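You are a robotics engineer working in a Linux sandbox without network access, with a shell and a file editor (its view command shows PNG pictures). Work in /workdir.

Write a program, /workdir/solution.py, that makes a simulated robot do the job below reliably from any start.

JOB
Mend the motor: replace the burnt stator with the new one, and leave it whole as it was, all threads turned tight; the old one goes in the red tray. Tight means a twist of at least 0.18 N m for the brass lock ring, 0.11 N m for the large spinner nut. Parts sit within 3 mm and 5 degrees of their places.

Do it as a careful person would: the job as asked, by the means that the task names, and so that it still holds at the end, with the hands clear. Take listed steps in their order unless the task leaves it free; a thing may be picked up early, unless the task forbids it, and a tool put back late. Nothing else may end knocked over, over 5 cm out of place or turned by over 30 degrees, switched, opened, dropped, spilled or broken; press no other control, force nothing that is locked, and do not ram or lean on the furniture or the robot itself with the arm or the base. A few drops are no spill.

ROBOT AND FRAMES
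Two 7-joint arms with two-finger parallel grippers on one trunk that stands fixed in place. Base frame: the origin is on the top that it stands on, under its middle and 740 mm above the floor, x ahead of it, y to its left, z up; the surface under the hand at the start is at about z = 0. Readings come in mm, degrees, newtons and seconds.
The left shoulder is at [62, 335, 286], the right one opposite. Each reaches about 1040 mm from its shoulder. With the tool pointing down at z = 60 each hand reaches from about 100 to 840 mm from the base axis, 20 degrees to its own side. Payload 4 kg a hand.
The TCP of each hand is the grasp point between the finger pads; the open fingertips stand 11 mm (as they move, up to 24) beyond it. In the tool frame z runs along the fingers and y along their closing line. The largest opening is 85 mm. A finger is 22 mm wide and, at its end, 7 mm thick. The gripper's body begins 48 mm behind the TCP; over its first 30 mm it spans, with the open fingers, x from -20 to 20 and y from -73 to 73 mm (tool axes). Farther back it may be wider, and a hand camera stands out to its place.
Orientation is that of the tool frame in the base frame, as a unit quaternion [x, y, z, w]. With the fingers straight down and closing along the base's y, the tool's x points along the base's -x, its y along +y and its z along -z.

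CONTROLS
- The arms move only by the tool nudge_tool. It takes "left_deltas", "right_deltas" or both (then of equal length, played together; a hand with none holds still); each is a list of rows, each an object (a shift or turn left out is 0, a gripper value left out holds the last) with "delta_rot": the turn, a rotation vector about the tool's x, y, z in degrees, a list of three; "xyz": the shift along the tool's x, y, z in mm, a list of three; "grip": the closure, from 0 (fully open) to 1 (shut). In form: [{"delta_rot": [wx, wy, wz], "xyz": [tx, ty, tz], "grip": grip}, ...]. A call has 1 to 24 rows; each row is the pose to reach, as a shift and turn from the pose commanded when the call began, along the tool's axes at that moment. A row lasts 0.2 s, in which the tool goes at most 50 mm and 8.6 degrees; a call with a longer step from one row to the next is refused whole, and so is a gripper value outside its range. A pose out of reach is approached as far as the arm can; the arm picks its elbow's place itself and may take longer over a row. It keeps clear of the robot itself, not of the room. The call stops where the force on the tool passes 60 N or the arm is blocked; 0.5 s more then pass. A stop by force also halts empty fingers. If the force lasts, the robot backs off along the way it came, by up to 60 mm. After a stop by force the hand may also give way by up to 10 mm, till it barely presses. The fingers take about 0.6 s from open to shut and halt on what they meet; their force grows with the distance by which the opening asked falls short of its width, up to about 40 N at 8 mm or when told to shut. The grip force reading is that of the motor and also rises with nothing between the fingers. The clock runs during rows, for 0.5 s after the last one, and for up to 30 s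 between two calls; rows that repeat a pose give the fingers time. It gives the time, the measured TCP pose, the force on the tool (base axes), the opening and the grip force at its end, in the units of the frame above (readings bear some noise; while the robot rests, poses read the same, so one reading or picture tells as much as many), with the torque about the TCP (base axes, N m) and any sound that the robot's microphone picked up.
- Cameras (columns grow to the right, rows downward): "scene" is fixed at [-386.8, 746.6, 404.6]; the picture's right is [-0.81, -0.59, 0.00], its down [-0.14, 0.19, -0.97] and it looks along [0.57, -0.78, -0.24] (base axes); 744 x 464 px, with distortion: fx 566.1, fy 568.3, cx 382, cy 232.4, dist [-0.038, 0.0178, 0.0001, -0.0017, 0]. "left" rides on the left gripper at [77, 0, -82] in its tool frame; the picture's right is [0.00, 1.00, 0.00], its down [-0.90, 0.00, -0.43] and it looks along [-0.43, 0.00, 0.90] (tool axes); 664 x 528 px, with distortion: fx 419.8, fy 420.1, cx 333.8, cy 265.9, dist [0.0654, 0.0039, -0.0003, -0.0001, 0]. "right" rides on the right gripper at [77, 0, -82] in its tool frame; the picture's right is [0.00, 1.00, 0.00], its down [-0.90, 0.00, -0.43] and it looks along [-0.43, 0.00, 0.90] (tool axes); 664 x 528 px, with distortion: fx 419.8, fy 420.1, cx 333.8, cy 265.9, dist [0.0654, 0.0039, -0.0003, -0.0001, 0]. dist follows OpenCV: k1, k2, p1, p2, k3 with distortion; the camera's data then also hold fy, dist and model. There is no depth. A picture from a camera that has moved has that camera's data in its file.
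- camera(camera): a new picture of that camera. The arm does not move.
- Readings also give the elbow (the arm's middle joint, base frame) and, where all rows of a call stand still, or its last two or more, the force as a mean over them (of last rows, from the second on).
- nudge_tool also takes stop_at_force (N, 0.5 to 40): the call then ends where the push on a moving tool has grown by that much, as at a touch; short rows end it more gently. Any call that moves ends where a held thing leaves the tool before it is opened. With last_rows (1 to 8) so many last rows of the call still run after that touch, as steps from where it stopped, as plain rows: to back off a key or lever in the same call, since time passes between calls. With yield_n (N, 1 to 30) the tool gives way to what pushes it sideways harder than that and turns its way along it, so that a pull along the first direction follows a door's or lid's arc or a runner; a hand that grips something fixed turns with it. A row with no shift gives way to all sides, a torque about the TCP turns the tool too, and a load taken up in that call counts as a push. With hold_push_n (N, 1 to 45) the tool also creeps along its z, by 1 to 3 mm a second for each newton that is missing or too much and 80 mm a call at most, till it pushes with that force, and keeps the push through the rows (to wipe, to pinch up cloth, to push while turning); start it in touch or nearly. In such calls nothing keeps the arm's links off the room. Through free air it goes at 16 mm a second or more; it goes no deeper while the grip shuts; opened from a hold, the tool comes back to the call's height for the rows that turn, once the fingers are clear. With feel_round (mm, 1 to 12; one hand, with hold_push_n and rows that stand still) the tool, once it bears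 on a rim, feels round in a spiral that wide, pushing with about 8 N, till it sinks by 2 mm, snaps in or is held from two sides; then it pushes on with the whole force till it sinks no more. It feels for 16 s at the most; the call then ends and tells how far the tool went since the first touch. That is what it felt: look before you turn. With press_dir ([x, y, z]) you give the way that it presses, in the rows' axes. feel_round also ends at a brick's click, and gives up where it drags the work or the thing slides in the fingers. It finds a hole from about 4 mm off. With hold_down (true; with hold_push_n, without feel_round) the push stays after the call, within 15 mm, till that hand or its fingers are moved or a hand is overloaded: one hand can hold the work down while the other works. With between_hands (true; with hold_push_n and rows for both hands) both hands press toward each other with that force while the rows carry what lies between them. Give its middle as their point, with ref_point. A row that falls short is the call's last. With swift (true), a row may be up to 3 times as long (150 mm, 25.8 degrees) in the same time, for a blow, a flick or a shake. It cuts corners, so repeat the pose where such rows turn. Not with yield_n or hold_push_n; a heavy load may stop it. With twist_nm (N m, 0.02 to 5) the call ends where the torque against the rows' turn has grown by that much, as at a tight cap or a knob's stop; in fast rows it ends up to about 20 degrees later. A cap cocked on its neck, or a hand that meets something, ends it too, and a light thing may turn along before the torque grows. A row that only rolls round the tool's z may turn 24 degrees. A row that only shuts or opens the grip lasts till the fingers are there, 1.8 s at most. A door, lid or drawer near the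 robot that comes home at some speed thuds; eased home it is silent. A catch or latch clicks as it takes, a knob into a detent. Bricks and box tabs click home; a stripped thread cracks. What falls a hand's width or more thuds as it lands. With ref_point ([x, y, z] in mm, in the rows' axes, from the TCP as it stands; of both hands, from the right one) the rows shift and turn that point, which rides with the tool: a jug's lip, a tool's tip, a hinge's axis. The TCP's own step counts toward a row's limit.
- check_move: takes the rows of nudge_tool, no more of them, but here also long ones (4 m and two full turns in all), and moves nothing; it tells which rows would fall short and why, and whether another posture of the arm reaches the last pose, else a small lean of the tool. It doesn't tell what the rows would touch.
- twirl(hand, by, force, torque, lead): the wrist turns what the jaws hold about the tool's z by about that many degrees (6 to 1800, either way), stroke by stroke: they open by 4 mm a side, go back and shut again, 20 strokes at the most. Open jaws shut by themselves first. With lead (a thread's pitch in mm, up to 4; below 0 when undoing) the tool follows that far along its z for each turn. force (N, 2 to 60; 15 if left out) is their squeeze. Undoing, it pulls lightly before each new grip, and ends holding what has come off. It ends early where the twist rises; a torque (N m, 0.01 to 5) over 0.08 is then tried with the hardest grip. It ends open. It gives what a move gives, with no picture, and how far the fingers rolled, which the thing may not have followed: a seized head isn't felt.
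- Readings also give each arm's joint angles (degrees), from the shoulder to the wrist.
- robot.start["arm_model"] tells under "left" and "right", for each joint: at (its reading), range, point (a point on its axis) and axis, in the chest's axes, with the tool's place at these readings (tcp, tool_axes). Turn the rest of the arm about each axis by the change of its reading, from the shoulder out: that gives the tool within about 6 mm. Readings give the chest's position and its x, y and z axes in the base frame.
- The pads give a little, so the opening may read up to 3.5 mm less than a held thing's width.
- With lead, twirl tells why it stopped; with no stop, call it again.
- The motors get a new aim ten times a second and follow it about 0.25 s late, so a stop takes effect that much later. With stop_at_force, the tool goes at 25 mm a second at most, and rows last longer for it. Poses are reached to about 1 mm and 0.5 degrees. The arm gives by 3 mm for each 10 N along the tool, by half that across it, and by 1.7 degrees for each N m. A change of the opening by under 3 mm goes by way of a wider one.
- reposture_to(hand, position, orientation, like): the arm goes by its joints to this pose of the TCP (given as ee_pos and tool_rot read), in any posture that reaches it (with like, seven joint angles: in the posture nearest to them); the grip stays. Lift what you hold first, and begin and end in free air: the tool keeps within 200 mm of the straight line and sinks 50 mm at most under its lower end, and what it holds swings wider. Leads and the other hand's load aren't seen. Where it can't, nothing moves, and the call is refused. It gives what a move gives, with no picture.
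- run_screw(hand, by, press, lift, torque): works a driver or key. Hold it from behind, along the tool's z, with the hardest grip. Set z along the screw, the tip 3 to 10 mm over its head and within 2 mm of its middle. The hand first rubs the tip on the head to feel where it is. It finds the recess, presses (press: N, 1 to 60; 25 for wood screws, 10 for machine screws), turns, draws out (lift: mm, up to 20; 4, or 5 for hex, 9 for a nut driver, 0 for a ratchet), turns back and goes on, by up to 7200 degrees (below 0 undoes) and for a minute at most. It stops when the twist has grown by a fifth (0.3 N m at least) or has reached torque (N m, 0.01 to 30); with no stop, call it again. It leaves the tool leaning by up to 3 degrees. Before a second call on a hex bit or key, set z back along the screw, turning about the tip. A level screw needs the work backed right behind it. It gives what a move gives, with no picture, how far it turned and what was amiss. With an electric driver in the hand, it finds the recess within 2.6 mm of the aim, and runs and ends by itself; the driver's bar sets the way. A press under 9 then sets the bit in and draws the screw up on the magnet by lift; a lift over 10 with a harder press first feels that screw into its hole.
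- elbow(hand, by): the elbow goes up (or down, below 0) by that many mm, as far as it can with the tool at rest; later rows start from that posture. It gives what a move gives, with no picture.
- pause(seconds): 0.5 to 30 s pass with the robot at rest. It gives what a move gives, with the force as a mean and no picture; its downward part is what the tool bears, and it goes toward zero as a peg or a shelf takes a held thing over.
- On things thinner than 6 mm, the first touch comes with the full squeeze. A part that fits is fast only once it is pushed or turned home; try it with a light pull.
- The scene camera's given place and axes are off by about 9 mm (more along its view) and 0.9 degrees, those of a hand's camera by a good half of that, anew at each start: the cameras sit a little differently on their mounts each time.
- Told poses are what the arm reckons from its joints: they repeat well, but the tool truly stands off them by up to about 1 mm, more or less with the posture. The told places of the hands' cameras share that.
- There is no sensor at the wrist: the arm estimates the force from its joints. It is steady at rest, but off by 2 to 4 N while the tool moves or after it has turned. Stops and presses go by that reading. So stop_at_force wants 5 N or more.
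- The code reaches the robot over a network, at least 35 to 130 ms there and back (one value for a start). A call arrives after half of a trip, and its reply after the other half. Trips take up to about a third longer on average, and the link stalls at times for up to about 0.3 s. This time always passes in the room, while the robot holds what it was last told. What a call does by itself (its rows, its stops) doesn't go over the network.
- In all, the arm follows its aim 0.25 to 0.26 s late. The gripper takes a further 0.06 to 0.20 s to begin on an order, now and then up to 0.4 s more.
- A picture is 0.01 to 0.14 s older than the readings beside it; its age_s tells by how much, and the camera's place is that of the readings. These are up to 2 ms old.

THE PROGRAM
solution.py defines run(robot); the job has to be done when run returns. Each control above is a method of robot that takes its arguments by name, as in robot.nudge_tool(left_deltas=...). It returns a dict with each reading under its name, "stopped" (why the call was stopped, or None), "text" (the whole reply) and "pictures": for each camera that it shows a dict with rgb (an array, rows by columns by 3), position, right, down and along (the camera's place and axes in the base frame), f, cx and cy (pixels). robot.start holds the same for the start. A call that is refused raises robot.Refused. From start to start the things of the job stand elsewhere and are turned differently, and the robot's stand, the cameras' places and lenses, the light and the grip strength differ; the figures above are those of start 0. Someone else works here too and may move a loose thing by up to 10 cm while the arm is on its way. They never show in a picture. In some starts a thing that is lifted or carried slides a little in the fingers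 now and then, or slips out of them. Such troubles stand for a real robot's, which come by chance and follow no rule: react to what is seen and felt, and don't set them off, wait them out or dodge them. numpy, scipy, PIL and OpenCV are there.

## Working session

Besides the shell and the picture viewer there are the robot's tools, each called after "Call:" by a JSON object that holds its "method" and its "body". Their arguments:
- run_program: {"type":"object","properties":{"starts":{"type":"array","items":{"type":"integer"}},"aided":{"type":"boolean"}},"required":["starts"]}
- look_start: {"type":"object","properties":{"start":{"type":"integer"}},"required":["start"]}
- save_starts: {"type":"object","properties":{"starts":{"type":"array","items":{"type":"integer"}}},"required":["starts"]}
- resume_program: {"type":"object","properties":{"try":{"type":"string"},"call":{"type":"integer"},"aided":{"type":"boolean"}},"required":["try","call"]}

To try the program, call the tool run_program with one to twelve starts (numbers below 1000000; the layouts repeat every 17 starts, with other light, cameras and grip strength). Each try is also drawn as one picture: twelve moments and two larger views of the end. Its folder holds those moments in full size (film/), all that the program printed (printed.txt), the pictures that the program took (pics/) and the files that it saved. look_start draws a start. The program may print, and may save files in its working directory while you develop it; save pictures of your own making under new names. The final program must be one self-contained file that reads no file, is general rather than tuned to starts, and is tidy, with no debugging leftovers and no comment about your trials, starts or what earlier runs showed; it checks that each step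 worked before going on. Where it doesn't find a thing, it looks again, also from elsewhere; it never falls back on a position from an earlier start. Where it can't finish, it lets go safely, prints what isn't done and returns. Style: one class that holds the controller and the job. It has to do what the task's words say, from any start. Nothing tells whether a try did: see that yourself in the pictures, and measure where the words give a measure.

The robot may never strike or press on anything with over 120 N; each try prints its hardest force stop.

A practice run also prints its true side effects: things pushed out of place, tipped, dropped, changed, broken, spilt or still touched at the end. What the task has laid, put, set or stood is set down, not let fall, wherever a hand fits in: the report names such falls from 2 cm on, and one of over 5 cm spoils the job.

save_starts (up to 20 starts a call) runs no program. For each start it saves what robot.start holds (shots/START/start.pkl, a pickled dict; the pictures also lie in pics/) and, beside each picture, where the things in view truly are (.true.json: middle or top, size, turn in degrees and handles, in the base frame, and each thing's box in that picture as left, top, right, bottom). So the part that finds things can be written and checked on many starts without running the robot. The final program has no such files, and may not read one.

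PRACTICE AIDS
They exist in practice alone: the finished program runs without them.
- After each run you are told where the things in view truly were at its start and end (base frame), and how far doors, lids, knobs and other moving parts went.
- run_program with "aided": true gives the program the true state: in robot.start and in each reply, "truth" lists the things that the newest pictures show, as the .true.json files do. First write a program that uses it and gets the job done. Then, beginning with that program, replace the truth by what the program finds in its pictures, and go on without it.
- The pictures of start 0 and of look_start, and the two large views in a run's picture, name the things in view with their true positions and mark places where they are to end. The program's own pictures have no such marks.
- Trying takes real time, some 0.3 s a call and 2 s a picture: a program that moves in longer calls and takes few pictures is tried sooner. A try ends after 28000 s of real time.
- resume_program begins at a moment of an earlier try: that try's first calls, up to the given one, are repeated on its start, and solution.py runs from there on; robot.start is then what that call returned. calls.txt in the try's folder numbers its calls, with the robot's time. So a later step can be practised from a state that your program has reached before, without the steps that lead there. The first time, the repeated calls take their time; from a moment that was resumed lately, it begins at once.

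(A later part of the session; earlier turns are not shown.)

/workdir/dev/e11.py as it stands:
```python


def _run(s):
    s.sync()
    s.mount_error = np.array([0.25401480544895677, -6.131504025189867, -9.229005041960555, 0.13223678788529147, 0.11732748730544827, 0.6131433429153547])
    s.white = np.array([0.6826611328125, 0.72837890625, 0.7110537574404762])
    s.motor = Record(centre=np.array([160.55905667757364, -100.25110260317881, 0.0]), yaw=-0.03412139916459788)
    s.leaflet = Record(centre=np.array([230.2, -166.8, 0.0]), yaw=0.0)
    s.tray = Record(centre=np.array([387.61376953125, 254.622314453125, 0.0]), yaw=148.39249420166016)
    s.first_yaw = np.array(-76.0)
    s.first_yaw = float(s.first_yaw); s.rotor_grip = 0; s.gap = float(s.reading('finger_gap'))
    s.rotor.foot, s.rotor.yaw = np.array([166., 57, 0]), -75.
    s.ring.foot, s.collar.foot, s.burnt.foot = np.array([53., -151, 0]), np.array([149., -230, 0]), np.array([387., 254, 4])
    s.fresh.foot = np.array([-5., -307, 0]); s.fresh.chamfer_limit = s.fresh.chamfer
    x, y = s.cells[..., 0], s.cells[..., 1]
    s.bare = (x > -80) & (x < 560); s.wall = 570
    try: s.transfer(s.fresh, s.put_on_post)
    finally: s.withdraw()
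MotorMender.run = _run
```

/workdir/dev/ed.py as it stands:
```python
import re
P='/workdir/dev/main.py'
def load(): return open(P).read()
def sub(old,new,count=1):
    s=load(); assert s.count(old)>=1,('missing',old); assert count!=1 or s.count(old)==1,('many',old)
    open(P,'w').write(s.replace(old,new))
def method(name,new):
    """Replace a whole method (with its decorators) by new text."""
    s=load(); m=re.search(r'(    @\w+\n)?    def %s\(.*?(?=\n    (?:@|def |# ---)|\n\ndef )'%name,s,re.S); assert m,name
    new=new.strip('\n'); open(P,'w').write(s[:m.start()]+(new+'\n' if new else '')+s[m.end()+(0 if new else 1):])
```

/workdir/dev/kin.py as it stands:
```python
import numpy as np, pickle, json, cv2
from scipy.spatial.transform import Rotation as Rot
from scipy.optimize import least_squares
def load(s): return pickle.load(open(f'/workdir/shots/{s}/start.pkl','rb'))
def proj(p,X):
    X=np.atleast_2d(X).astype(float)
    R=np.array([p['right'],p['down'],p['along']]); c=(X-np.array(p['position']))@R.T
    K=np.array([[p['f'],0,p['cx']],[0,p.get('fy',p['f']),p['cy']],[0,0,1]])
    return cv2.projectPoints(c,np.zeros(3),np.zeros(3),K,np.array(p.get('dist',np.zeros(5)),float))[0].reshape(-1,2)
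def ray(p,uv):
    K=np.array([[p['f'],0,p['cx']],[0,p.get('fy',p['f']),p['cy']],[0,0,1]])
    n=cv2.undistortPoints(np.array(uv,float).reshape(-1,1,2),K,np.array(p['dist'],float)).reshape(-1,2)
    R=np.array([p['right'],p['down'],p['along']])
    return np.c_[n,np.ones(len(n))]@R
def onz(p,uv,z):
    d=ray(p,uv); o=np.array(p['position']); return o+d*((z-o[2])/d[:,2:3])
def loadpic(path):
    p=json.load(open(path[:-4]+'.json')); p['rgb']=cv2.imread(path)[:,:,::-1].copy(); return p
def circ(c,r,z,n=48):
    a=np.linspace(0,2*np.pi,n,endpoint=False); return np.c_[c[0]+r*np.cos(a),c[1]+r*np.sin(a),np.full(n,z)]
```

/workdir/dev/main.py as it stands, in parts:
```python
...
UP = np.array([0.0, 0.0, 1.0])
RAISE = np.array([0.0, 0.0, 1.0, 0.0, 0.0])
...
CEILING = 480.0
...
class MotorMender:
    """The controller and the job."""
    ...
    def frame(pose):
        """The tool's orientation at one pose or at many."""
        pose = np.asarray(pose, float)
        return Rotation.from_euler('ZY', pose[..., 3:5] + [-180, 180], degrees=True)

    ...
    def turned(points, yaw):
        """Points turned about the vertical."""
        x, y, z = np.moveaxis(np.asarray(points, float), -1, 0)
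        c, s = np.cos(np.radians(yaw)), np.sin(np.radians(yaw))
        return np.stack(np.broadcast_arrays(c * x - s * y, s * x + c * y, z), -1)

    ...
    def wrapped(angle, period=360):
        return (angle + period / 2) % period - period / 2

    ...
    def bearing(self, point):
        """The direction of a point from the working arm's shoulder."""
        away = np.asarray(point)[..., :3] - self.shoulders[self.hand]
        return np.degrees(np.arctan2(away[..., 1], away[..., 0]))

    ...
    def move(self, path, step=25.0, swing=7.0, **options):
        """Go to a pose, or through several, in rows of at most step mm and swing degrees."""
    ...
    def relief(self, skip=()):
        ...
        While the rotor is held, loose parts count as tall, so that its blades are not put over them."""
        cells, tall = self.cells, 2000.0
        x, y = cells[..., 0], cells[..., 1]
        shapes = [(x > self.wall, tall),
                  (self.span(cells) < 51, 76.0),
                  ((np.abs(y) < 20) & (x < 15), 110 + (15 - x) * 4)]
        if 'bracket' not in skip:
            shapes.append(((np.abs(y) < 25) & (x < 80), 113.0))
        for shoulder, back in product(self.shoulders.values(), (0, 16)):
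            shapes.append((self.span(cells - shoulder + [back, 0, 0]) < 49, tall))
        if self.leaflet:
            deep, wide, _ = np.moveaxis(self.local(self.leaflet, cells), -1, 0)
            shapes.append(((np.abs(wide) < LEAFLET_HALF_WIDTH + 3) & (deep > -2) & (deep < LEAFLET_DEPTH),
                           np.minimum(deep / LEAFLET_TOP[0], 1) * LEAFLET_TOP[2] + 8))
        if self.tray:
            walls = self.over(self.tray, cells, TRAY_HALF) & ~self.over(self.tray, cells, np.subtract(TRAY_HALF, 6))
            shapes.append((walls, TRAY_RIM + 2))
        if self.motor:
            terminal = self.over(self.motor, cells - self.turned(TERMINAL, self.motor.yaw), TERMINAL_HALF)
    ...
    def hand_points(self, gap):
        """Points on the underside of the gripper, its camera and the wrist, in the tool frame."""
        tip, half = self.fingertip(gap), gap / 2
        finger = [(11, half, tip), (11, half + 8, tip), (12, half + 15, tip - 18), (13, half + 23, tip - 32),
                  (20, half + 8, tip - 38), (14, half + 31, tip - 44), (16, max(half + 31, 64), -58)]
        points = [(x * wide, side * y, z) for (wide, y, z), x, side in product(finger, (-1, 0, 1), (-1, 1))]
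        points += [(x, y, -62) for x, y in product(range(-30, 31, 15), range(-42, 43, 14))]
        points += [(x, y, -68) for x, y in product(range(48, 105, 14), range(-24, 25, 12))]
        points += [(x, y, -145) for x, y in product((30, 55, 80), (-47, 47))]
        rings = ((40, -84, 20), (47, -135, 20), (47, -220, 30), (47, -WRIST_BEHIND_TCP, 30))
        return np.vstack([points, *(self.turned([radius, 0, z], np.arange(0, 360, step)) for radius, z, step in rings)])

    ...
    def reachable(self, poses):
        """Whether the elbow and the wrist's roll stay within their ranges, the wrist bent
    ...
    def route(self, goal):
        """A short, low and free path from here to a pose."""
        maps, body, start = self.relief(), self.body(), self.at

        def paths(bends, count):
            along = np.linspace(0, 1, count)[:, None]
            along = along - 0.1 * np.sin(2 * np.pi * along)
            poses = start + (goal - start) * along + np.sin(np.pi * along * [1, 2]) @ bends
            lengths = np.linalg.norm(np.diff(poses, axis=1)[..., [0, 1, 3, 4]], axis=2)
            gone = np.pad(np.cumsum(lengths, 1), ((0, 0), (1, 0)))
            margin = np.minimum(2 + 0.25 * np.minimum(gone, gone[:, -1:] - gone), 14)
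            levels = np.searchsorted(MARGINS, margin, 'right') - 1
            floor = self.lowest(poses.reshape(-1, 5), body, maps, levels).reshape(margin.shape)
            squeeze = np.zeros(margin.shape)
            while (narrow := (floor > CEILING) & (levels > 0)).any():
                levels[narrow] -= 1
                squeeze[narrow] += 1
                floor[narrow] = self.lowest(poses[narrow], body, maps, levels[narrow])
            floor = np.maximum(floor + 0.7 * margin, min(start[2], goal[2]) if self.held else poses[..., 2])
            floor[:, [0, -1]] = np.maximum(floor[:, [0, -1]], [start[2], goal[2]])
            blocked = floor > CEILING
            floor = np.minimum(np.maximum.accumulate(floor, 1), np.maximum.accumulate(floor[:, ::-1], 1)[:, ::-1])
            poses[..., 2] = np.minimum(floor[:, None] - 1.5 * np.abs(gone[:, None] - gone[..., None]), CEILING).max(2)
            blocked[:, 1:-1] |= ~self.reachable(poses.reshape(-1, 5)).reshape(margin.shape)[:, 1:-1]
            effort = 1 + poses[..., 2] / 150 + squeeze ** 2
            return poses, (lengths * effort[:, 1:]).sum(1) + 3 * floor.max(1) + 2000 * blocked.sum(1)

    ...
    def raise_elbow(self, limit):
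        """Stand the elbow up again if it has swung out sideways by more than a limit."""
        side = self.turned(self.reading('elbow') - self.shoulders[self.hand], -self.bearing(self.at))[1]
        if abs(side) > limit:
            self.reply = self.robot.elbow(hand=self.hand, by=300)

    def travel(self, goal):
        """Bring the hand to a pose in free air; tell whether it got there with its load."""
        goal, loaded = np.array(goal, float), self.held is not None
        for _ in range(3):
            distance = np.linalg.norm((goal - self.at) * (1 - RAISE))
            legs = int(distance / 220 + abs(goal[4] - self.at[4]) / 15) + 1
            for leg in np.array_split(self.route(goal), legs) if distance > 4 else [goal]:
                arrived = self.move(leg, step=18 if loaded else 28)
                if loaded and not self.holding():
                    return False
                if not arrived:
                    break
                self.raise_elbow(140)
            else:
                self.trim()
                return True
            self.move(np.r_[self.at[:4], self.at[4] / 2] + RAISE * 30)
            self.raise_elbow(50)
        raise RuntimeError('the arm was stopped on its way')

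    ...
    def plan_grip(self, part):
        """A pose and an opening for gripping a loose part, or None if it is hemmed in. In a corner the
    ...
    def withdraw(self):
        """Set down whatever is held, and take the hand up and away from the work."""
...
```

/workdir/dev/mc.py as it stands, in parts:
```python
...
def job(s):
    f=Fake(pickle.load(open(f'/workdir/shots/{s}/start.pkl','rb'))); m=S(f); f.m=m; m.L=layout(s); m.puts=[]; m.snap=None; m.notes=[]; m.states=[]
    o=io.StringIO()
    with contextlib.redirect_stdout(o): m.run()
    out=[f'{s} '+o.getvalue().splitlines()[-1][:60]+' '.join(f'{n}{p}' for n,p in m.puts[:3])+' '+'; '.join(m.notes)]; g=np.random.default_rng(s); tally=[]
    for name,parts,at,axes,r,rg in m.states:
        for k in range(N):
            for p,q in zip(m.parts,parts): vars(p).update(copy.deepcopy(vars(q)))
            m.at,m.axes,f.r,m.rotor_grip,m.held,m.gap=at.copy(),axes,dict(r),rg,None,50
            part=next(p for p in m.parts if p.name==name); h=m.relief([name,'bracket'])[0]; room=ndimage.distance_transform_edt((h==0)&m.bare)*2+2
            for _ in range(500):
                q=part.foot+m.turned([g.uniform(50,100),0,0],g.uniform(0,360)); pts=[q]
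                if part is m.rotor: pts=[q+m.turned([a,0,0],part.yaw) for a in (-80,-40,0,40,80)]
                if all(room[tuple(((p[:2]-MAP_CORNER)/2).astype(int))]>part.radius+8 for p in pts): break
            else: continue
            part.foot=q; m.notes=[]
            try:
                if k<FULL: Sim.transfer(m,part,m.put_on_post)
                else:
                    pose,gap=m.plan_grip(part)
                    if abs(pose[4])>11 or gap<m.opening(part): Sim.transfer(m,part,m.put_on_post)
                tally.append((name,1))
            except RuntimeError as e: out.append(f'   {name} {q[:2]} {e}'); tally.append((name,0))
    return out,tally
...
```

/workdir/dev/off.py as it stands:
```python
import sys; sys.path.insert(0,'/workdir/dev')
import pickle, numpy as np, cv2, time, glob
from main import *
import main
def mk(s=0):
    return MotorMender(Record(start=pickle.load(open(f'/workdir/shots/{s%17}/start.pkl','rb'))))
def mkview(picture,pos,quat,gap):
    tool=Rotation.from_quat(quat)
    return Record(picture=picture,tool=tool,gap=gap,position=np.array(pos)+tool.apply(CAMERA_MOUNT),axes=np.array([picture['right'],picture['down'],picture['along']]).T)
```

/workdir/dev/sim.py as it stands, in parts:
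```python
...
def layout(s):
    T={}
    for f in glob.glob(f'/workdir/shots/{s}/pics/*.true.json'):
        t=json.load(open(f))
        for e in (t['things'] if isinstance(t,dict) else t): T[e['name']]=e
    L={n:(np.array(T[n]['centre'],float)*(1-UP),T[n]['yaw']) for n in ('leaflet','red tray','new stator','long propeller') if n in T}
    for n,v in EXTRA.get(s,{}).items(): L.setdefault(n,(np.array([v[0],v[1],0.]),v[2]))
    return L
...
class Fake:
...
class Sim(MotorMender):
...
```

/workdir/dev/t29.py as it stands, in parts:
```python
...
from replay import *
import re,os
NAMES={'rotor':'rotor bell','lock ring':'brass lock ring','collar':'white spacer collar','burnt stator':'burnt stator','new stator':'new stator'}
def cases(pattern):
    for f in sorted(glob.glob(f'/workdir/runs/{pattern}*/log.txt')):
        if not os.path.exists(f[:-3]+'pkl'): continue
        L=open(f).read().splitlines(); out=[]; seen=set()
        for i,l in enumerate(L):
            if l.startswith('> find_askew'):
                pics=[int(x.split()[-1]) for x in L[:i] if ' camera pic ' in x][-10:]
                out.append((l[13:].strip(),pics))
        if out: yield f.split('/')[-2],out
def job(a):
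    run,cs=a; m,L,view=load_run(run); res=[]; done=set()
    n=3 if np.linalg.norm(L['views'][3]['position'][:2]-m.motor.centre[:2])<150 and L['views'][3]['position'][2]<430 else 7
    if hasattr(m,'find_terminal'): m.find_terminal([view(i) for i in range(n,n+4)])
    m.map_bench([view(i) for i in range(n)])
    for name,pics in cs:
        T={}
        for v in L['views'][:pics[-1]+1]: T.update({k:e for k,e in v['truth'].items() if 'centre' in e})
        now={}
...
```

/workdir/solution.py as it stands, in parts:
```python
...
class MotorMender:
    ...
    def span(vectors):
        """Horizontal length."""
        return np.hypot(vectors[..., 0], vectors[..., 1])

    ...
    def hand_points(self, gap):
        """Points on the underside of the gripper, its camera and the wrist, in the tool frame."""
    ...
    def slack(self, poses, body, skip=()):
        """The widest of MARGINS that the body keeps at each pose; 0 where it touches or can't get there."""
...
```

```bash
cd /workdir/dev && python3 - <<'EOF'
s=open('e11.py').read()
s=s[:s.index('    try: s.transfer')]+'''    import re
    s.move(s.at + RAISE * 100)
    out = []
    sh = s.shoulders['right']
    for d in (10, 50, 90, 125, 157, 185):
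        s.travel(np.r_[sh * (1 - UP) + s.turned([190, 0, 150], d), s.bearing(sh) + s.wrapped(d - s.bearing(sh)) * (0.8 if 40 < d < 130 else 1), 0])
        for rel, tilt, z in product((0, -45, 45), (0, -15, -30, -40), (26, 110)):
            h = s.at[3] + s.wrapped(d + rel - s.at[3])
            rs = np.r_[190, np.linspace(140, 52, 23)]
            poses = np.array([np.r_[sh * (1 - UP) + s.turned([r, 0, z], d), h, tilt] for r in rs])
            if not s.reachable(poses[:8]).all(): continue
            back = s.axes.inv()
            rows = [{'xyz': back.apply(p[:3] - s.at[:3]).tolist(), 'delta_rot': (back * s.frame(p)).as_rotvec(degrees=True).tolist()} for p in poses]
            t = s.robot.r.check_move(left_deltas=rows)['text']
            out.append((d, rel, tilt, z, poses, t))
            pickle.dump(out, open('probe.pkl', 'wb'))
    s.withdraw()
MotorMender.run = _run
'''
open('e12.py','w').write(s)
EOF
cat main.py e12.py wrap.py > ../solution.py
```

```text
(no output)
```

Call:
{"method": "resume_program", "body": {"try": "044_start154", "call": 128, "aided": true}}

```text
start 154: the program ran to its end; ended at 249 s after 1 calls; force stops 0; side effects: none; picture: runs/047_start154/film.png
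truly, at the start (base frame, mm): new stator middle [-1.0, -220.0, 9.0], turned 156.0 degrees; long propeller middle [160.0, -100.0, 86.0], turned -75.0 degrees; blue washer middle [160.0, -100.0, 93.0], turned -90.0 degrees; rotor bell middle [160.0, -100.0, 71.0], turned -90.0 degrees; large spinner nut middle [160.0, -100.0, 108.0], turned -90.0 degrees; scrap top [388.0, 253.0, 4.0], turned 149.0 degrees; leaflet middle [327.0, -166.0, 133.0], turned -90.0 degrees; orange wire reel middle [530.0, -660.0, 25.0], turned -90.0 degrees; red tray middle [388.0, 253.0, 14.0], turned 149.0 degrees
truly, at the end (base frame, mm): new stator middle [-5.0, -307.0, 9.0], turned 136.0 degrees; white spacer collar middle [149.0, -230.0, 3.0], turned 10.0 degrees; long propeller middle [166.0, 57.0, 49.0], turned -75.0 degrees; blue washer middle [166.0, 57.0, 56.0], turned -90.0 degrees; brass lock ring middle [53.0, -151.0, 5.0], turned -4.0 degrees; rotor bell middle [166.0, 57.0, 34.0], turned -90.0 degrees; large spinner nut middle [166.0, 57.0, 71.0], turned -90.0 degrees; burnt stator middle [387.0, 254.0, 13.0], turned -121.0 degrees; scrap top [388.0, 253.0, 4.0], turned 149.0 degrees; leaflet middle [327.0, -166.0, 133.0], turned -90.0 degrees
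~~~~~~^^^^^^^^^^^^^^^^^^^^
  File "solution.py", line 209, in move
    return all(self.nudge(chunk, **options) for chunk in np.array_split(poses, (len(poses) + 23) // 24))
  File "solution.py", line 209, in <genexpr>
    return all(self.nudge(chunk, **options) for chunk in np.array_split(poses, (len(poses) + 23) // 24))
               ~~~~~~~~~~^^^^^^^^^^^^^^^^^^
  File "solution.py", line 189, in nudge
    self.reply = self.robot.nudge_tool(**{f'{self.hand}_deltas': rows}, **options)
                 ~~~~~~~~~~~~~~~~~~~~~^^^^^^^^^^^^^^^^^^^^^^^^^^^^^^^^^^^^^^^^^^^^
  File "solution.py", line 1388, in call
    o = getattr(s.r, name)(**kw)
           ~~~~~~~~~~~~^^
Refused: -0.0023529411764706687 is not a number from 0 to 1

calls 1 pics 0 cpu 0
```

```bash
cd /workdir/dev && sed -i "s/s.gap = float(s.reading('finger_gap'))/s.gap = 48./" e11.py e12.py && cat main.py e12.py wrap.py > ../solution.py
```

```text
(no output)
```

Call:
{"method": "resume_program", "body": {"try": "044_start154", "call": 128, "aided": true}}

```text
start 154: the program ran to its end; ended at 300 s after 57 calls; force stops 0; side effects: none; picture: runs/048_start154/film.png
truly, at the start (base frame, mm): new stator middle [-1.0, -220.0, 9.0], turned 156.0 degrees; long propeller middle [160.0, -100.0, 86.0], turned -75.0 degrees; blue washer middle [160.0, -100.0, 93.0], turned -90.0 degrees; rotor bell middle [160.0, -100.0, 71.0], turned -90.0 degrees; large spinner nut middle [160.0, -100.0, 108.0], turned -90.0 degrees; scrap top [388.0, 253.0, 4.0], turned 149.0 degrees; leaflet middle [327.0, -166.0, 133.0], turned -90.0 degrees; orange wire reel middle [530.0, -660.0, 25.0], turned -90.0 degrees; red tray middle [388.0, 253.0, 14.0], turned 149.0 degrees
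truly, at the end (base frame, mm): new stator middle [-5.0, -307.0, 9.0], turned 136.0 degrees; white spacer collar middle [149.0, -230.0, 3.0], turned 10.0 degrees; long propeller middle [166.0, 57.0, 49.0], turned -75.0 degrees; blue washer middle [166.0, 57.0, 56.0], turned -90.0 degrees; brass lock ring middle [53.0, -151.0, 5.0], turned -4.0 degrees; rotor bell middle [166.0, 57.0, 34.0], turned -90.0 degrees; large spinner nut middle [166.0, 57.0, 71.0], turned -90.0 degrees; burnt stator middle [387.0, 254.0, 13.0], turned -121.0 degrees; scrap top [388.0, 253.0, 4.0], turned 149.0 degrees
calls 16 pics 0 cpu 3
```

```bash
cd /workdir/dev && cp main_v7.py ../solution.py; cat > t32.py <<'EOF'
from off import *
import re
out=pickle.load(open('/workdir/runs/048_start154/probe.pkl','rb')); print(len(out)); print(out[3][5][:600])
m=mk(1); m.motor=m.leaflet=m.tray=None; print(m.shoulders)
for d,rel,tilt,z,poses,t in out:
    rows=[(int(a),b) for a,b in re.findall(r'row (\d+): ([^;]*)',t)]
    sl=m.slack(poses+RAISE*5,m.hand_points(48)); rs=m.span(poses[:,:3]-m.shoulders['right'])
    k=rows[0][0]-1 if rows else 24
    print(d,rel,tilt,z,'last ok r %.0f'%rs[k-1],'slack',sl[k-1],'model last r %.0f'%(rs[sl>0].min() if sl.any() else 0),rows[0][1][:40] if rows else '')
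EOF
python3 t32.py
```

```text
41
left hand would fall short: row 17, 18, 19, 20, 21, 22, 23, 24 (row 17: the arm would meet the robot's body; short by 5.0 mm and 0.0 degrees; no clear posture reaches the last pose from here)
{'left': array([ 59.9, 330. , 285.9]), 'right': array([  59.9, -330. ,  285.9])}
10 0 0 26 last ok r 112 slack 14.0 model last r 100 the arm would meet the robot's body
10 0 0 110 last ok r 112 slack 14.0 model last r 100 the arm would meet the robot's body
10 0 -15 26 last ok r 88 slack 20.0 model last r 72 the arm would meet the robot's body
10 0 -15 110 last ok r 84 slack 14.0 model last r 72 the arm would meet the robot's body
10 0 -30 26 last ok r 64 slack 0.0 model last r 68 the arm would meet the robot's body
10 0 -30 110 last ok r 76 slack 10.0 model last r 68 the arm would meet the robot's body
10 0 -40 26 last ok r 64 slack 0.0 model last r 68 the arm would meet the robot's body
10 0 -40 110 last ok r 76 slack 10.0 model last r 68 the arm would meet the robot's body
10 -45 0 26 last ok r 104 slack 4.0 model last r 104 the arm would meet the other arm
10 -45 0 110 last ok r 104 slack 4.0 model last r 104 the arm would meet the other arm
10 45 0 26 last ok r 104 slack 4.0 model last r 104 the arm would meet the other arm
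10 45 0 110 last ok r 104 slack 4.0 model last r 104 the arm would meet the robot's body
10 45 -15 26 last ok r 92 slack 6.0 model last r 88 the arm would meet the robot's body
10 45 -15 110 last ok r 92 slack 6.0 model last r 88 the arm would meet the robot's body
10 45 -30 26 last ok r 84 slack 0.0 model last r 88 the arm would meet the robot's body
10 45 -30 110 last ok r 92 slack 6.0 model last r 88 the arm would meet the robot's body
10 45 -40 26 last ok r 84 slack 0.0 model last r 92 the arm would meet the robot's body
10 45 -40 110 last ok r 96 slack 6.0 model last r 92 the arm would meet the robot's body
50 0 0 26 last ok r 112 slack 14.0 model last r 100 the arm would meet the other arm
50 0 0 110 last ok r 112 slack 14.0 model last r 100 the arm would meet the robot's body
50 0 -15 26 last ok r 84 slack 20.0 model last r 68 the arm would meet the robot's body
50 0 -15 110 last ok r 84 slack 20.0 model last r 68 the arm would meet the robot's body
50 0 -30 26 last ok r 60 slack 0.0 model last r 68 the arm would meet the robot's body
50 0 -30 110 last ok r 72 slack 6.0 model last r 68 the arm would meet the robot's body
50 0 -40 26 last ok r 60 slack 0.0 model last r 68 the arm would meet the robot's body
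50 0 -40 110 last ok r 72 slack 6.0 model last r 68 the arm would meet the robot's body
50 -45 0 26 last ok r 104 slack 6.0 model last r 104 the arm would meet the robot's body
50 -45 0 110 last ok r 104 slack 6.0 model last r 104 the arm would meet the other arm
50 -45 -15 26 last ok r 88 slack 4.0 model last r 88 the arm would meet the robot's body
50 -45 -15 110 last ok r 88 slack 4.0 model last r 88 the arm would meet the other arm
50 -45 -30 26 last ok r 80 slack 0.0 model last r 88 the arm would meet the robot's body
50 -45 -30 110 last ok r 92 slack 6.0 model last r 88 the arm would meet the robot's body
50 -45 -40 26 last ok r 80 slack 0.0 model last r 88 the arm would meet the robot's body
50 -45 -40 110 last ok r 92 slack 6.0 model last r 88 the arm would meet the robot's body
90 45 0 26 last ok r 96 slack 0.0 model last r 104 the arm would meet the other arm
90 45 0 110 last ok r 100 slack 0.0 model last r 104 the arm would meet the other arm
90 45 -15 26 last ok r 84 slack 0.0 model last r 92 the arm would meet the robot's body
90 45 -15 110 last ok r 88 slack 0.0 model last r 92 the arm would meet the other arm
185 0 0 26 last ok r 104 slack 0.0 model last r 116 the arm would meet the other arm
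185 -45 0 26 last ok r 100 slack 0.0 model last r 120 the arm would meet the other arm
185 45 0 26 last ok r 100 slack 0.0 model last r 120 the arm would meet the other arm
```

```bash
cd /workdir/dev && export OMP_NUM_THREADS=1 && python3 - <<'EOF'
from ed import *
sub("""        points += [(x, y, -145) for x, y in product((30, 55, 80), (-47, 47))]
""","""        points += [(x, y, -145) for x, y in product((30, 55, 80), (-47, 47))] + [(-59, -10, -97), (-59, 10, -97)]
""")
EOF
python3 t32.py | tail -41 | awk '{ if ($8>$14) print }' | cut -c1-60; timeout 560 python3 sim.py 2>&1 | tail -20 | cut -c1-170
```

```text
10 0 -15 26 last ok r 88 slack 6.0 model last r 84 the arm w
10 0 -30 110 last ok r 76 slack 10.0 model last r 68 the arm
10 0 -40 110 last ok r 76 slack 10.0 model last r 68 the arm
10 45 -15 26 last ok r 92 slack 6.0 model last r 88 the arm 
10 45 -15 110 last ok r 92 slack 6.0 model last r 88 the arm
10 45 -30 110 last ok r 92 slack 6.0 model last r 88 the arm
10 45 -40 110 last ok r 96 slack 6.0 model last r 92 the arm
50 0 -30 110 last ok r 72 slack 6.0 model last r 68 the arm 
50 0 -40 110 last ok r 72 slack 6.0 model last r 68 the arm 
50 -45 -30 110 last ok r 92 slack 6.0 model last r 88 the ar
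50 -45 -40 110 last ok r 92 slack 6.0 model last r 88 the ar
0 The motor is mended. cpu 25 n 151 zmax 126 roto[198.  26.] lock[ 166. -230.] coll[ 230. -198.] 
1 The motor is mended. cpu 25 n 152 zmax 126 roto[166.  58.] lock[  54. -150.] coll[ 166. -230.] 
2 The motor is mended. cpu 23 n 152 zmax 126 roto[262. -86.] lock[  54. -150.] coll[ 150. -230.] 
3 The motor is mended. cpu 25 n 151 zmax 126 roto[262. -22.] lock[ 182. -118.] coll[ 102. -118.] 
4 The motor is mended. cpu 25 n 152 zmax 126 roto[262. -22.] lock[ 166. -118.] coll[246. 138.] 
5 The motor is mended. cpu 24 n 151 zmax 126 roto[262. -86.] lock[  54. -150.] coll[ 166. -214.] 
6 The motor is mended. cpu 23 n 176 zmax 126 roto[214. -38.] lock[ 118. -166.] coll[  38. -166.] grip the new stator:14 tilt -20; fit the new stator:14 tilt -20
7 The motor is mended. cpu 25 n 154 zmax 126 roto[ 166. -118.] lock[214. 106.] coll[  86. -150.] 
8 The motor is mended. cpu 24 n 154 zmax 126 roto[ 182. -118.] lock[230. 122.] coll[ 102. -150.] 
9 The motor is mended. cpu 24 n 183 zmax 126 roto[182. -70.] lock[  86. -134.] coll[  22. -150.] grip the new stator:14 tilt -10; fit the new stator:14 tilt -10
10 The motor is mended. cpu 25 n 151 zmax 126 roto[198.  26.] lock[  54. -150.] coll[ 214. -230.] 
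11 The motor is mended. cpu 24 n 181 zmax 215 roto[214. -22.] lock[ 150. -102.] coll[ 102. -166.] 
12 The motor is mended. cpu 22 n 152 zmax 126 roto[278.  -6.] lock[ 166. -118.] coll[ 230. -118.] 
13 The motor is mended. cpu 21 n 156 zmax 160 roto[134.  74.] lock[ 102. -214.] coll[ 134. -182.] set the collar down:6; set the burnt stator down:14 tilt -6; grip the ne
14 The motor is mended. cpu 21 n 152 zmax 126 roto[ 262. -214.] lock[182. -70.] coll[ 198. -326.] 
15 The motor is mended. cpu 22 n 151 zmax 126 roto[ 262. -134.] lock[ 166. -230.] coll[198.  26.] 
16 The motor is mended. cpu 20 n 183 zmax 215 roto[ 150. -118.] lock[  22. -134.] coll[ 246. -246.] 
```

```bash
cd /workdir/dev && export OMP_NUM_THREADS=1 && python3 sim.py 13 2>&1 | tail -1; cat main.py e11.py wrap.py > ../solution.py
```

```text
16 The motor is mended. cpu 24 n 184 zmax 215 roto[ 150. -118.] lock[  22. -134.] coll[ 262. -230.] 
```

Call:
{"method": "resume_program", "body": {"try": "044_start154", "call": 128, "aided": true}}

```text
start 154: the program ran to its end; ended at 252 s after 1 calls; force stops 0; side effects: none; picture: runs/049_start154/film.png
truly, at the start (base frame, mm): new stator middle [-1.0, -220.0, 9.0], turned 156.0 degrees; long propeller middle [160.0, -100.0, 86.0], turned -75.0 degrees; blue washer middle [160.0, -100.0, 93.0], turned -90.0 degrees; rotor bell middle [160.0, -100.0, 71.0], turned -90.0 degrees; large spinner nut middle [160.0, -100.0, 108.0], turned -90.0 degrees; scrap top [388.0, 253.0, 4.0], turned 149.0 degrees; leaflet middle [327.0, -166.0, 133.0], turned -90.0 degrees; orange wire reel middle [530.0, -660.0, 25.0], turned -90.0 degrees; red tray middle [388.0, 253.0, 14.0], turned 149.0 degrees
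truly, at the end (base frame, mm): new stator middle [-5.0, -307.0, 9.0], turned 136.0 degrees; white spacer collar middle [149.0, -230.0, 3.0], turned 10.0 degrees; long propeller middle [166.0, 57.0, 49.0], turned -75.0 degrees; blue washer middle [166.0, 57.0, 56.0], turned -90.0 degrees; brass lock ring middle [53.0, -151.0, 5.0], turned -4.0 degrees; rotor bell middle [166.0, 57.0, 34.0], turned -90.0 degrees; large spinner nut middle [166.0, 57.0, 71.0], turned -90.0 degrees; burnt stator middle [387.0, 254.0, 13.0], turned -121.0 degrees; scrap top [388.0, 253.0, 4.0], turned 149.0 degrees; leaflet middle [327.0, -166.0, 133.0], turned -90.0 degrees
**k)
  File "solution.py", line 1296, in transfer
    if not pick(part):
           ~~~~^^^^^^
  File "solution.py", line 1402, in f
    r = getattr(MotorMender, name)(s, *a, **k)
  File "solution.py", line 987, in pick_loose
    pose = self.find_close(part)
  File "solution.py", line 966, in find_close
    self.drag_clear(part)
    ~~~~~~~~~~~~~~~^^^^^^
  File "solution.py", line 1402, in f
    r = getattr(MotorMender, name)(s, *a, **k)
  File "solution.py", line 948, in drag_clear
    pose = self.best_pose(poses, body, f'reach the {part.name}', [part.name],
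                          cost=100.0 * (self.slack(poses + slide, body, [part.name]) == 0))
  File "solution.py", line 1402, in f
    r = getattr(MotorMender, name)(s, *a, **k)
  File "solution.py", line 370, in best_pose
    raise RuntimeError(f'there is no room to {purpose}')
RuntimeError: there is no room to reach the new stator

calls 1 pics 0 cpu 1
```

```bash
cd /workdir/dev && export OMP_NUM_THREADS=1 && python3 - <<'EOF'
from kin import *
p=loadpic('/workdir/runs/044_start154/pics/161_left.png')
print('foot',onz(p,[(243,272),(357,276)],0))
for z in (70,80,90,100): print(z,onz(p,[(360,436),(357,415),(310,430)],z).round())
from ed import *
sub("""        for shoulder, back in product(self.shoulders.values(), (0, 16)):
            shapes.append((self.span(cells - shoulder + [back, 0, 0]) < 49, tall))
""","""        for shoulder, (back, top) in product(self.shoulders.values(), ((0, tall), (16, 110.0))):
            shapes.append((self.span(cells - shoulder + [back, 0, 0]) < 49, top))
""")
EOF
cat > t33.py <<'EOF'
from sim import *
f=Fake(pickle.load(open(f'/workdir/shots/1/start.pkl','rb'))); m=Sim(f); f.m=m; L=m.L=layout(1); m.notes=[]
m.motor=Record(centre=L['long propeller'][0],yaw=0); m.tray=Record(centre=L['red tray'][0],yaw=L['red tray'][1])
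m.leaflet=Record(centre=L['leaflet'][0]+m.turned([-96.5,0,0],L['leaflet'][1]+90),yaw=L['leaflet'][1]+90); m.at=np.array([100,-200,200,-90,0.])
np.set_printoptions(precision=0,suppress=True)
for p in (m.fresh,m.ring):
  for d in (0,40,80,120,140,160,180):
    o=[]
    for r in (0,10,20,35):
        p.foot=m.shoulders['right']*(1-UP)+m.turned([49+p.radius+r,0,0],d); g=m.plan_grip(p); o.append(g and (g[0][3:].round().tolist(),g[1]))
    print(p.name,d,o)
EOF
python3 t33.py
```

```text
foot [[  23.15620444 -363.31525564    0.        ]
 [  37.54875988 -303.48032425    0.        ]]
70 [[  75. -311.   70.]
 [  57. -310.   70.]
 [  66. -333.   70.]]
80 [[  56. -309.   80.]
 [  40. -307.   80.]
 [  48. -328.   80.]]
90 [[  38. -306.   90.]
 [  23. -305.   90.]
 [  30. -324.   90.]]
100 [[  19. -304.  100.]
 [   6. -303.  100.]
 [  12. -319.  100.]]
new stator 0 [([31.0, -20.0], 48), ([37.0, -15.0], 48), ([38.0, -10.0], 54), ([-41.0, 0.0], 54)]
new stator 40 [([45.0, -30.0], 54), ([36.0, -20.0], 54), ([46.0, -20.0], 54), ([38.0, -10.0], 54)]
new stator 80 [([61.0, -25.0], 48), ([51.0, -20.0], 54), ([42.0, -20.0], 54), ([32.0, -10.0], 54)]
new stator 120 [([-243.0, -20.0], 54), ([-244.0, -20.0], 54), ([-244.0, -20.0], 54), ([-215.0, -10.0], 54)]
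new stator 140 [([-245.0, -20.0], 48), ([-226.0, -15.0], 48), ([-226.0, -10.0], 54), ([-198.0, -10.0], 54)]
new stator 160 [([-201.0, -15.0], 48), ([-192.0, -15.0], 48), ([-178.0, -15.0], 48), ([-179.0, -10.0], 54)]
new stator 180 [([-176.0, -20.0], 48), ([-177.0, -20.0], 54), ([-178.0, -20.0], 54), ([-159.0, -10.0], 54)]
lock ring 0 [None, ([1.0, -15.0], 34), ([47.0, -20.0], 40), ([58.0, -20.0], 40)]
lock ring 40 [([39.0, -25.0], 34), ([35.0, -20.0], 40), ([36.0, -20.0], 40), ([-3.0, -10.0], 40)]
lock ring 80 [None, ([61.0, -20.0], 40), ([51.0, -20.0], 40), ([42.0, -10.0], 40)]
lock ring 120 [None, ([-243.0, -20.0], 40), ([-244.0, -20.0], 40), ([-215.0, -10.0], 40)]
lock ring 140 [None, ([-215.0, -15.0], 34), ([-226.0, -15.0], 34), ([-197.0, -10.0], 40)]
lock ring 160 [None, None, None, ([-248.0, -10.0], 34)]
lock ring 180 [None, None, None, None]
```

```bash
cd /workdir/dev && cat main.py e11.py wrap.py > ../solution.py
```

```text
(no output)
```

Call:
{"method": "resume_program", "body": {"try": "044_start154", "call": 128, "aided": true}}

```text
start 154: the program ran to its end; ended at 279 s after 15 calls; force stops 0; side effects: none; picture: runs/050_start154/film.png
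truly, at the start (base frame, mm): new stator middle [-1.0, -220.0, 9.0], turned 156.0 degrees; long propeller middle [160.0, -100.0, 86.0], turned -75.0 degrees; blue washer middle [160.0, -100.0, 93.0], turned -90.0 degrees; rotor bell middle [160.0, -100.0, 71.0], turned -90.0 degrees; large spinner nut middle [160.0, -100.0, 108.0], turned -90.0 degrees; scrap top [388.0, 253.0, 4.0], turned 149.0 degrees; leaflet middle [327.0, -166.0, 133.0], turned -90.0 degrees; orange wire reel middle [530.0, -660.0, 25.0], turned -90.0 degrees; red tray middle [388.0, 253.0, 14.0], turned 149.0 degrees
truly, at the end (base frame, mm): new stator middle [-5.0, -308.0, 9.0], turned 136.0 degrees; white spacer collar middle [149.0, -230.0, 3.0], turned 10.0 degrees; long propeller middle [166.0, 57.0, 49.0], turned -75.0 degrees; blue washer middle [166.0, 57.0, 56.0], turned -90.0 degrees; rotor bell middle [166.0, 57.0, 34.0], turned -90.0 degrees; large spinner nut middle [166.0, 57.0, 71.0], turned -90.0 degrees; burnt stator middle [387.0, 254.0, 13.0], turned -121.0 degrees; scrap top [388.0, 253.0, 4.0], turned 149.0 degrees; leaflet middle [327.0, -166.0, 133.0], turned -90.0 degrees
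: d.run()
         ~~~~~^^
  File "solution.py", line 1358, in _run
    try: s.transfer(s.fresh, s.put_on_post)
         ~~~~~~~~~~^^^^^^^^^^^^^^^^^^^^^^^^
  File "solution.py", line 1402, in f
    r = getattr(MotorMender, name)(s, *a, **k)
  File "solution.py", line 1302, in transfer
    elif put():
         ~~~^^
  File "solution.py", line 1402, in f
    r = getattr(MotorMender, name)(s, *a, **k)
  File "solution.py", line 1270, in put_on_post
    if not self.travel(pose + RAISE * (POST_TOP + 8 - seat[2])):
           ~~~~~~~~~~~^^^^^^^^^^^^^^^^^^^^^^^^^^^^^^^^^^^^^^^^^
  File "solution.py", line 426, in travel
    for leg in np.array_split(self.route(goal), legs) if distance > 4 else [goal]:
                              ~~~~~~~~~~^^^^^^
  File "solution.py", line 412, in route
    raise RuntimeError('there is no free way for the hand')
RuntimeError: there is no free way for the hand

calls 15 pics 3 cpu 5
```

```bash
cd /workdir/runs && cp ../dev/main_v7.py ../solution.py; cut -c1-330 050_start154/log.txt | sed -e 's/Tz.*gap/gap/' -e 's/gf.*q \[[^]]*\]//' | head -40
```

```text
> transfer new stator f
> pick_loose new stator
> best_pose    
< best_pose [ -17.6 -302.2   26.5 -200.8  -15. ]
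1 nudge l 9  t 251.7 [-45.8, -201.8, 179.0] az -34.6 F [0.0, 0.0, -0.1] gap 48.4  left hand out of reach, approached as far as the arm can: row 4 (row 4: the arm would meet the other arm; short by 9.0 mm and 8.0 degrees)
2 nudge l 3  t 252.9 [-45.3, -201.7, 209.0] az -34.4 F [-1.6, 2.5, -2.8] gap 48.4 
3 nudge l 14  t 256.7 [-30.0, -209.9, 160.1] az -116.4 F [-1.4, 2.8, 0.0] gap 48.4 
4 nudge l 14  t 260.1 [-18.8, -303.2, 112.7] az 160.3 F [1.5, -2.9, 0.1] gap 48.4 
5 camera pic 0
   SPOT new stator pic 0 exp [  -5. -307.    0.] reach 14 d [-0.5 -0. ] true ([-5.0, -307.0, 9.0], 0.0, 'tilt', 0, 'yaw', 136.0)
6 nudge l 6  t 262.1 [-18.5, -302.8, 47.9] az 160.0 F [1.2, -1.8, 1.1] gap 48.4 
7 nudge l 10 {'stop_at_force': 12} t 264.7 [-19.1, -303.0, 27.1] az 160.0 F [0.0, 0.6, 1.6] gap 48.4 
8 nudge l 1  t 266.2 [-18.9, -302.9, 27.2] az 160.0 F [-0.4, 0.1, 0.9] gap 39.6 
9 camera pic 1
   SPOT new stator pic 1 exp [  -5.5 -307.    -0. ] reach 8 d [ 0.1 -1.4] true ([-5.0, -308.0, 9.0], 0.0, 'tilt', 0, 'yaw', 136.0)
10 nudge l 10 {'stop_at_force': 15} t 268.9 [-19.0, -302.9, 49.4] az 160.0 F [0.5, -1.9, -2.1] gap 39.6 
< pick_loose True
> put_on_post
> upside_down
11 camera pic 2
   SPOT new stator pic 2 exp [  -5.6 -307.    22.2] reach 10 d [-0.  -1.3] true ([-6.0, -307.0, 31.0], 22.0, 'tilt', 0, 'yaw', 136.0)
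< upside_down False
> best_pose    
< best_pose [ 164.4 -113.8   66.2  -76.9  -14.8]
> withdraw
> put_aside
> best_pose   
< best_pose [240.4 131.4  27.2  39.2 -14.8]
12 nudge l 11 {'stop_at_force': 7} t 274.7 [-18.7, -303.4, 27.3] az 160.0 F [0.0, 4.2, 1.2] gap 39.6  stopped in row 11 (left hand): the force on the tool changed by as much as was asked; the commanded pose now lies on the row's line, as far along as the tool got
13 nudge l 3 {'stop_at_force': 7} t 275.9 [-18.8, -303.4, 27.3] az 160.0 F [0.0, 2.3, 5.1] gap 39.6 
14 nudge l 1  t 277.3 [-18.8, -303.3, 27.2] az 160.0 F [0.0, -0.1, 0.0] gap 53.6 
15 nudge l 11  t 278.7 [-18.5, -303.5, 109.8] az 160.0 F [-0.4, -2.7, -2.0] gap 53.6  left hand out of reach, approached as far as the arm can: row 4 (row 4: the arm would meet the other arm; short by 9.0 mm and 0.0 degrees)
```

```bash
cd /workdir/dev && python3 - <<'EOF'
from ed import *
sub("""            floor = np.maximum(floor + 0.7 * margin, min(""","""            floor[(floor > CEILING) & (gone < 6)] = 0
            floor = np.maximum(floor + 0.7 * margin, min(""")
sub('''"""A short, low and free path from here to a pose."""''','''"""A short, low and free path from here, which may be a tight spot, to a pose."""''')
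EOF
cat main.py e11.py wrap.py > ../solution.py
```

```text
(no output)
```

Call:
{"method": "resume_program", "body": {"try": "044_start154", "call": 128, "aided": true}}

```text
start 154: the program ran to its end; ended at 290 s after 22 calls; force stops 0; side effects: none; picture: runs/051_start154/film.png
truly, at the start (base frame, mm): new stator middle [-1.0, -220.0, 9.0], turned 156.0 degrees; long propeller middle [160.0, -100.0, 86.0], turned -75.0 degrees; blue washer middle [160.0, -100.0, 93.0], turned -90.0 degrees; rotor bell middle [160.0, -100.0, 71.0], turned -90.0 degrees; large spinner nut middle [160.0, -100.0, 108.0], turned -90.0 degrees; scrap top [388.0, 253.0, 4.0], turned 149.0 degrees; leaflet middle [327.0, -166.0, 133.0], turned -90.0 degrees; orange wire reel middle [530.0, -660.0, 25.0], turned -90.0 degrees; red tray middle [388.0, 253.0, 14.0], turned 149.0 degrees
truly, at the end (base frame, mm): new stator middle [-5.0, -307.0, 9.0], turned 136.0 degrees; white spacer collar middle [149.0, -230.0, 3.0], turned 10.0 degrees; long propeller middle [166.0, 57.0, 49.0], turned -75.0 degrees; blue washer middle [166.0, 57.0, 56.0], turned -90.0 degrees; rotor bell middle [166.0, 57.0, 34.0], turned -90.0 degrees; large spinner nut middle [166.0, 57.0, 71.0], turned -90.0 degrees; burnt stator middle [387.0, 254.0, 13.0], turned -121.0 degrees; scrap top [388.0, 253.0, 4.0], turned 149.0 degrees; leaflet middle [327.0, -166.0, 133.0], turned -90.0 degrees
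Traceback (most recent call last):
  File "solution.py", line 1411, in run
    try: d.run()
         ~~~~~^^
  File "solution.py", line 1359, in _run
    try: s.transfer(s.fresh, s.put_on_post)
         ~~~~~~~~~~^^^^^^^^^^^^^^^^^^^^^^^^
  File "solution.py", line 1403, in f
    r = getattr(MotorMender, name)(s, *a, **k)
  File "solution.py", line 1303, in transfer
    elif put():
         ~~~^^
  File "solution.py", line 1403, in f
    r = getattr(MotorMender, name)(s, *a, **k)
  File "solution.py", line 1271, in put_on_post
    if not self.travel(pose + RAISE * (POST_TOP + 8 - seat[2])):
           ~~~~~~~~~~~^^^^^^^^^^^^^^^^^^^^^^^^^^^^^^^^^^^^^^^^^
  File "solution.py", line 439, in travel
    raise RuntimeError('the arm was stopped on its way')
RuntimeError: the arm was stopped on its way

calls 22 pics 3 cpu 5
```

```bash
cd /workdir/runs && cp ../dev/main_v7.py ../solution.py; cut -c1-330 051_start154/log.txt | sed -e 's/Tz.*gap/gap/' -e 's/gf.*q \[/[/' -e 's/left hand out of reach, approached as far as the arm can//' | tail -15
```

```text
12 nudge l 19  t 271.1 [-18.0, -302.7, 106.5] az 159.8 F [0.3, 1.1, -1.8] gap 39.6 [92, 57, -29, 60, 42, 72, 76] : row 4 (row 4: the arm would meet the other arm; short by 15.0 mm and 0.0 degrees)
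13 nudge l 3  t 271.9 [-18.0, -302.6, 106.0] az 159.8 F [0.6, 1.3, -2.1] gap 39.6 [92, 57, -29, 60, 42, 72, 76] : row 1 (row 1: the arm would meet the other arm; short by 15.0 mm and 4.0 degrees)
14 nudge l 12  t 273.0 [-18.0, -302.6, 106.1] az 159.8 F [0.0, 1.4, -2.1] gap 39.6 [92, 57, -29, 60, 42, 72, 76] : row 1 (row 1: the arm would meet the other arm; short by 18.0 mm and 0.0 degrees)
15 nudge l 3  t 273.8 [-18.0, -302.6, 106.1] az 159.8 F [0.0, 1.2, -2.1] gap 39.6 [92, 57, -29, 60, 42, 72, 76] : row 1 (row 1: the arm would meet the other arm; short by 15.0 mm and 4.0 degrees)
16 nudge l 15  t 275.0 [-18.0, -302.6, 106.1] az 159.8 F [0.2, 1.3, -2.2] gap 39.6 [92, 57, -29, 60, 42, 72, 76] : row 1 (row 1: the arm would meet the other arm; short by 17.0 mm and 0.0 degrees)
17 nudge l 3  t 275.8 [-18.0, -302.6, 106.1] az 159.8 F [0.0, 1.6, -2.1] gap 39.6 [92, 57, -29, 60, 42, 72, 76] : row 1 (row 1: the arm would meet the other arm; short by 15.0 mm and 4.0 degrees)
> withdraw
> put_aside
> best_pose   
< best_pose [240.5 131.9  26.9  39.8 -15. ]
18 nudge l 17 {'stop_at_force': 7} t 281.3 [-18.8, -302.3, 63.6] az 159.8 F [1.6, -1.1, 2.4] gap 39.6 [92, 60, -28, 62, 43, 67, 74]
19 nudge l 17 {'stop_at_force': 7} t 285.5 [-18.6, -302.6, 27.0] az 159.8 F [-0.8, 1.0, 1.7] gap 39.6 [92, 63, -27, 64, 44, 64, 72] stopped in row 17 (left hand): the force on the tool changed by as much as was asked; the commanded pose now lies on the row's line, as far along as the tool got
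20 nudge l 3 {'stop_at_force': 7} t 286.7 [-18.6, -302.7, 26.9] az 159.8 F [0.1, 1.7, 4.7] gap 39.6 [92, 63, -27, 63, 44, 64, 72]
21 nudge l 1  t 288.3 [-18.6, -302.6, 26.9] az 159.8 F [-0.3, -0.3, -1.2] gap 53.6 [92, 63, -27, 64, 44, 64, 72]
22 nudge l 11  t 290.1 [-18.9, -302.5, 142.2] az 159.8 F [0.5, -0.9, -5.7] gap 53.6 [92, 55, -30, 58, 41, 75, 78] : row 6 (row 6: the arm would meet the other arm; short by 24.0 mm and 0.0 degrees)
```

```bash
cd /workdir/dev && python3 - <<'EOF'
from ed import *
sub("""            self.move(np.r_[self.at[:4], self.at[4] / 2] + RAISE * 30)
            self.raise_elbow(50)
        raise""","""            self.back_off()
        raise""")
sub('''    def travel(self, goal):''','''    def back_off(self):
        """Free an arm that has been stopped: away from the other arm's foot, higher and more upright."""
        away = (self.at[:3] - self.shoulders['right']) * (1 - UP)
        if self.span(away) < 130:
            self.move(self.at + np.r_[25 * away / self.span(away), 0, 0])
        self.move(np.r_[self.at[:4], self.at[4] / 2] + RAISE * 30)
        self.raise_elbow(50)

    def travel(self, goal):''')
EOF
cat main.py e11.py wrap.py > ../solution.py
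```

```text
(no output)
```

Call:
{"method": "resume_program", "body": {"try": "044_start154", "call": 128, "aided": true}}

```text
start 154: the program ran to its end; ended at 294 s after 21 calls; force stops 0; side effects: none; picture: runs/052_start154/film.png
truly, at the start (base frame, mm): new stator middle [-1.0, -220.0, 9.0], turned 156.0 degrees; long propeller middle [160.0, -100.0, 86.0], turned -75.0 degrees; blue washer middle [160.0, -100.0, 93.0], turned -90.0 degrees; rotor bell middle [160.0, -100.0, 71.0], turned -90.0 degrees; large spinner nut middle [160.0, -100.0, 108.0], turned -90.0 degrees; scrap top [388.0, 253.0, 4.0], turned 149.0 degrees; leaflet middle [327.0, -166.0, 133.0], turned -90.0 degrees; orange wire reel middle [530.0, -660.0, 25.0], turned -90.0 degrees; red tray middle [388.0, 253.0, 14.0], turned 149.0 degrees
truly, at the end (base frame, mm): new stator middle [160.0, -100.0, 48.0], turned -100.0 degrees; white spacer collar middle [149.0, -230.0, 3.0], turned 10.0 degrees; long propeller middle [166.0, 57.0, 49.0], turned -75.0 degrees; blue washer middle [166.0, 57.0, 56.0], turned -90.0 degrees; brass lock ring middle [53.0, -151.0, 5.0], turned -4.0 degrees; rotor bell middle [166.0, 57.0, 34.0], turned -90.0 degrees; large spinner nut middle [166.0, 57.0, 71.0], turned -90.0 degrees; burnt stator middle [387.0, 254.0, 13.0], turned -121.0 degrees; scrap top [388.0, 253.0, 4.0], turned 149.0 degrees; leaflet middle [327.0, -166.0, 133.0], turned -90.0 degrees
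calls 21 pics 5 cpu 3
```

```bash
cd /workdir/dev && export OMP_NUM_THREADS=1 && awk 'length>120' main.py; cp main.py main_v8.py && cp main.py ../solution.py && md5sum ../solution.py && python3 - <<'EOF'
s=open('mc.py').read()
s=s.replace("pose,gap=m.plan_grip(part)\n","plan=m.plan_grip(part)\n                    if plan is None: raise RuntimeError('hemmed')\n                    pose,gap=plan\n")
open('mc.py','w').write(s)
EOF
nohup python3 mc.py > mc.out 2>&1 &
```

```text
6052251df7a927b34db37ea4bd4ab01a  ../solution.py
```

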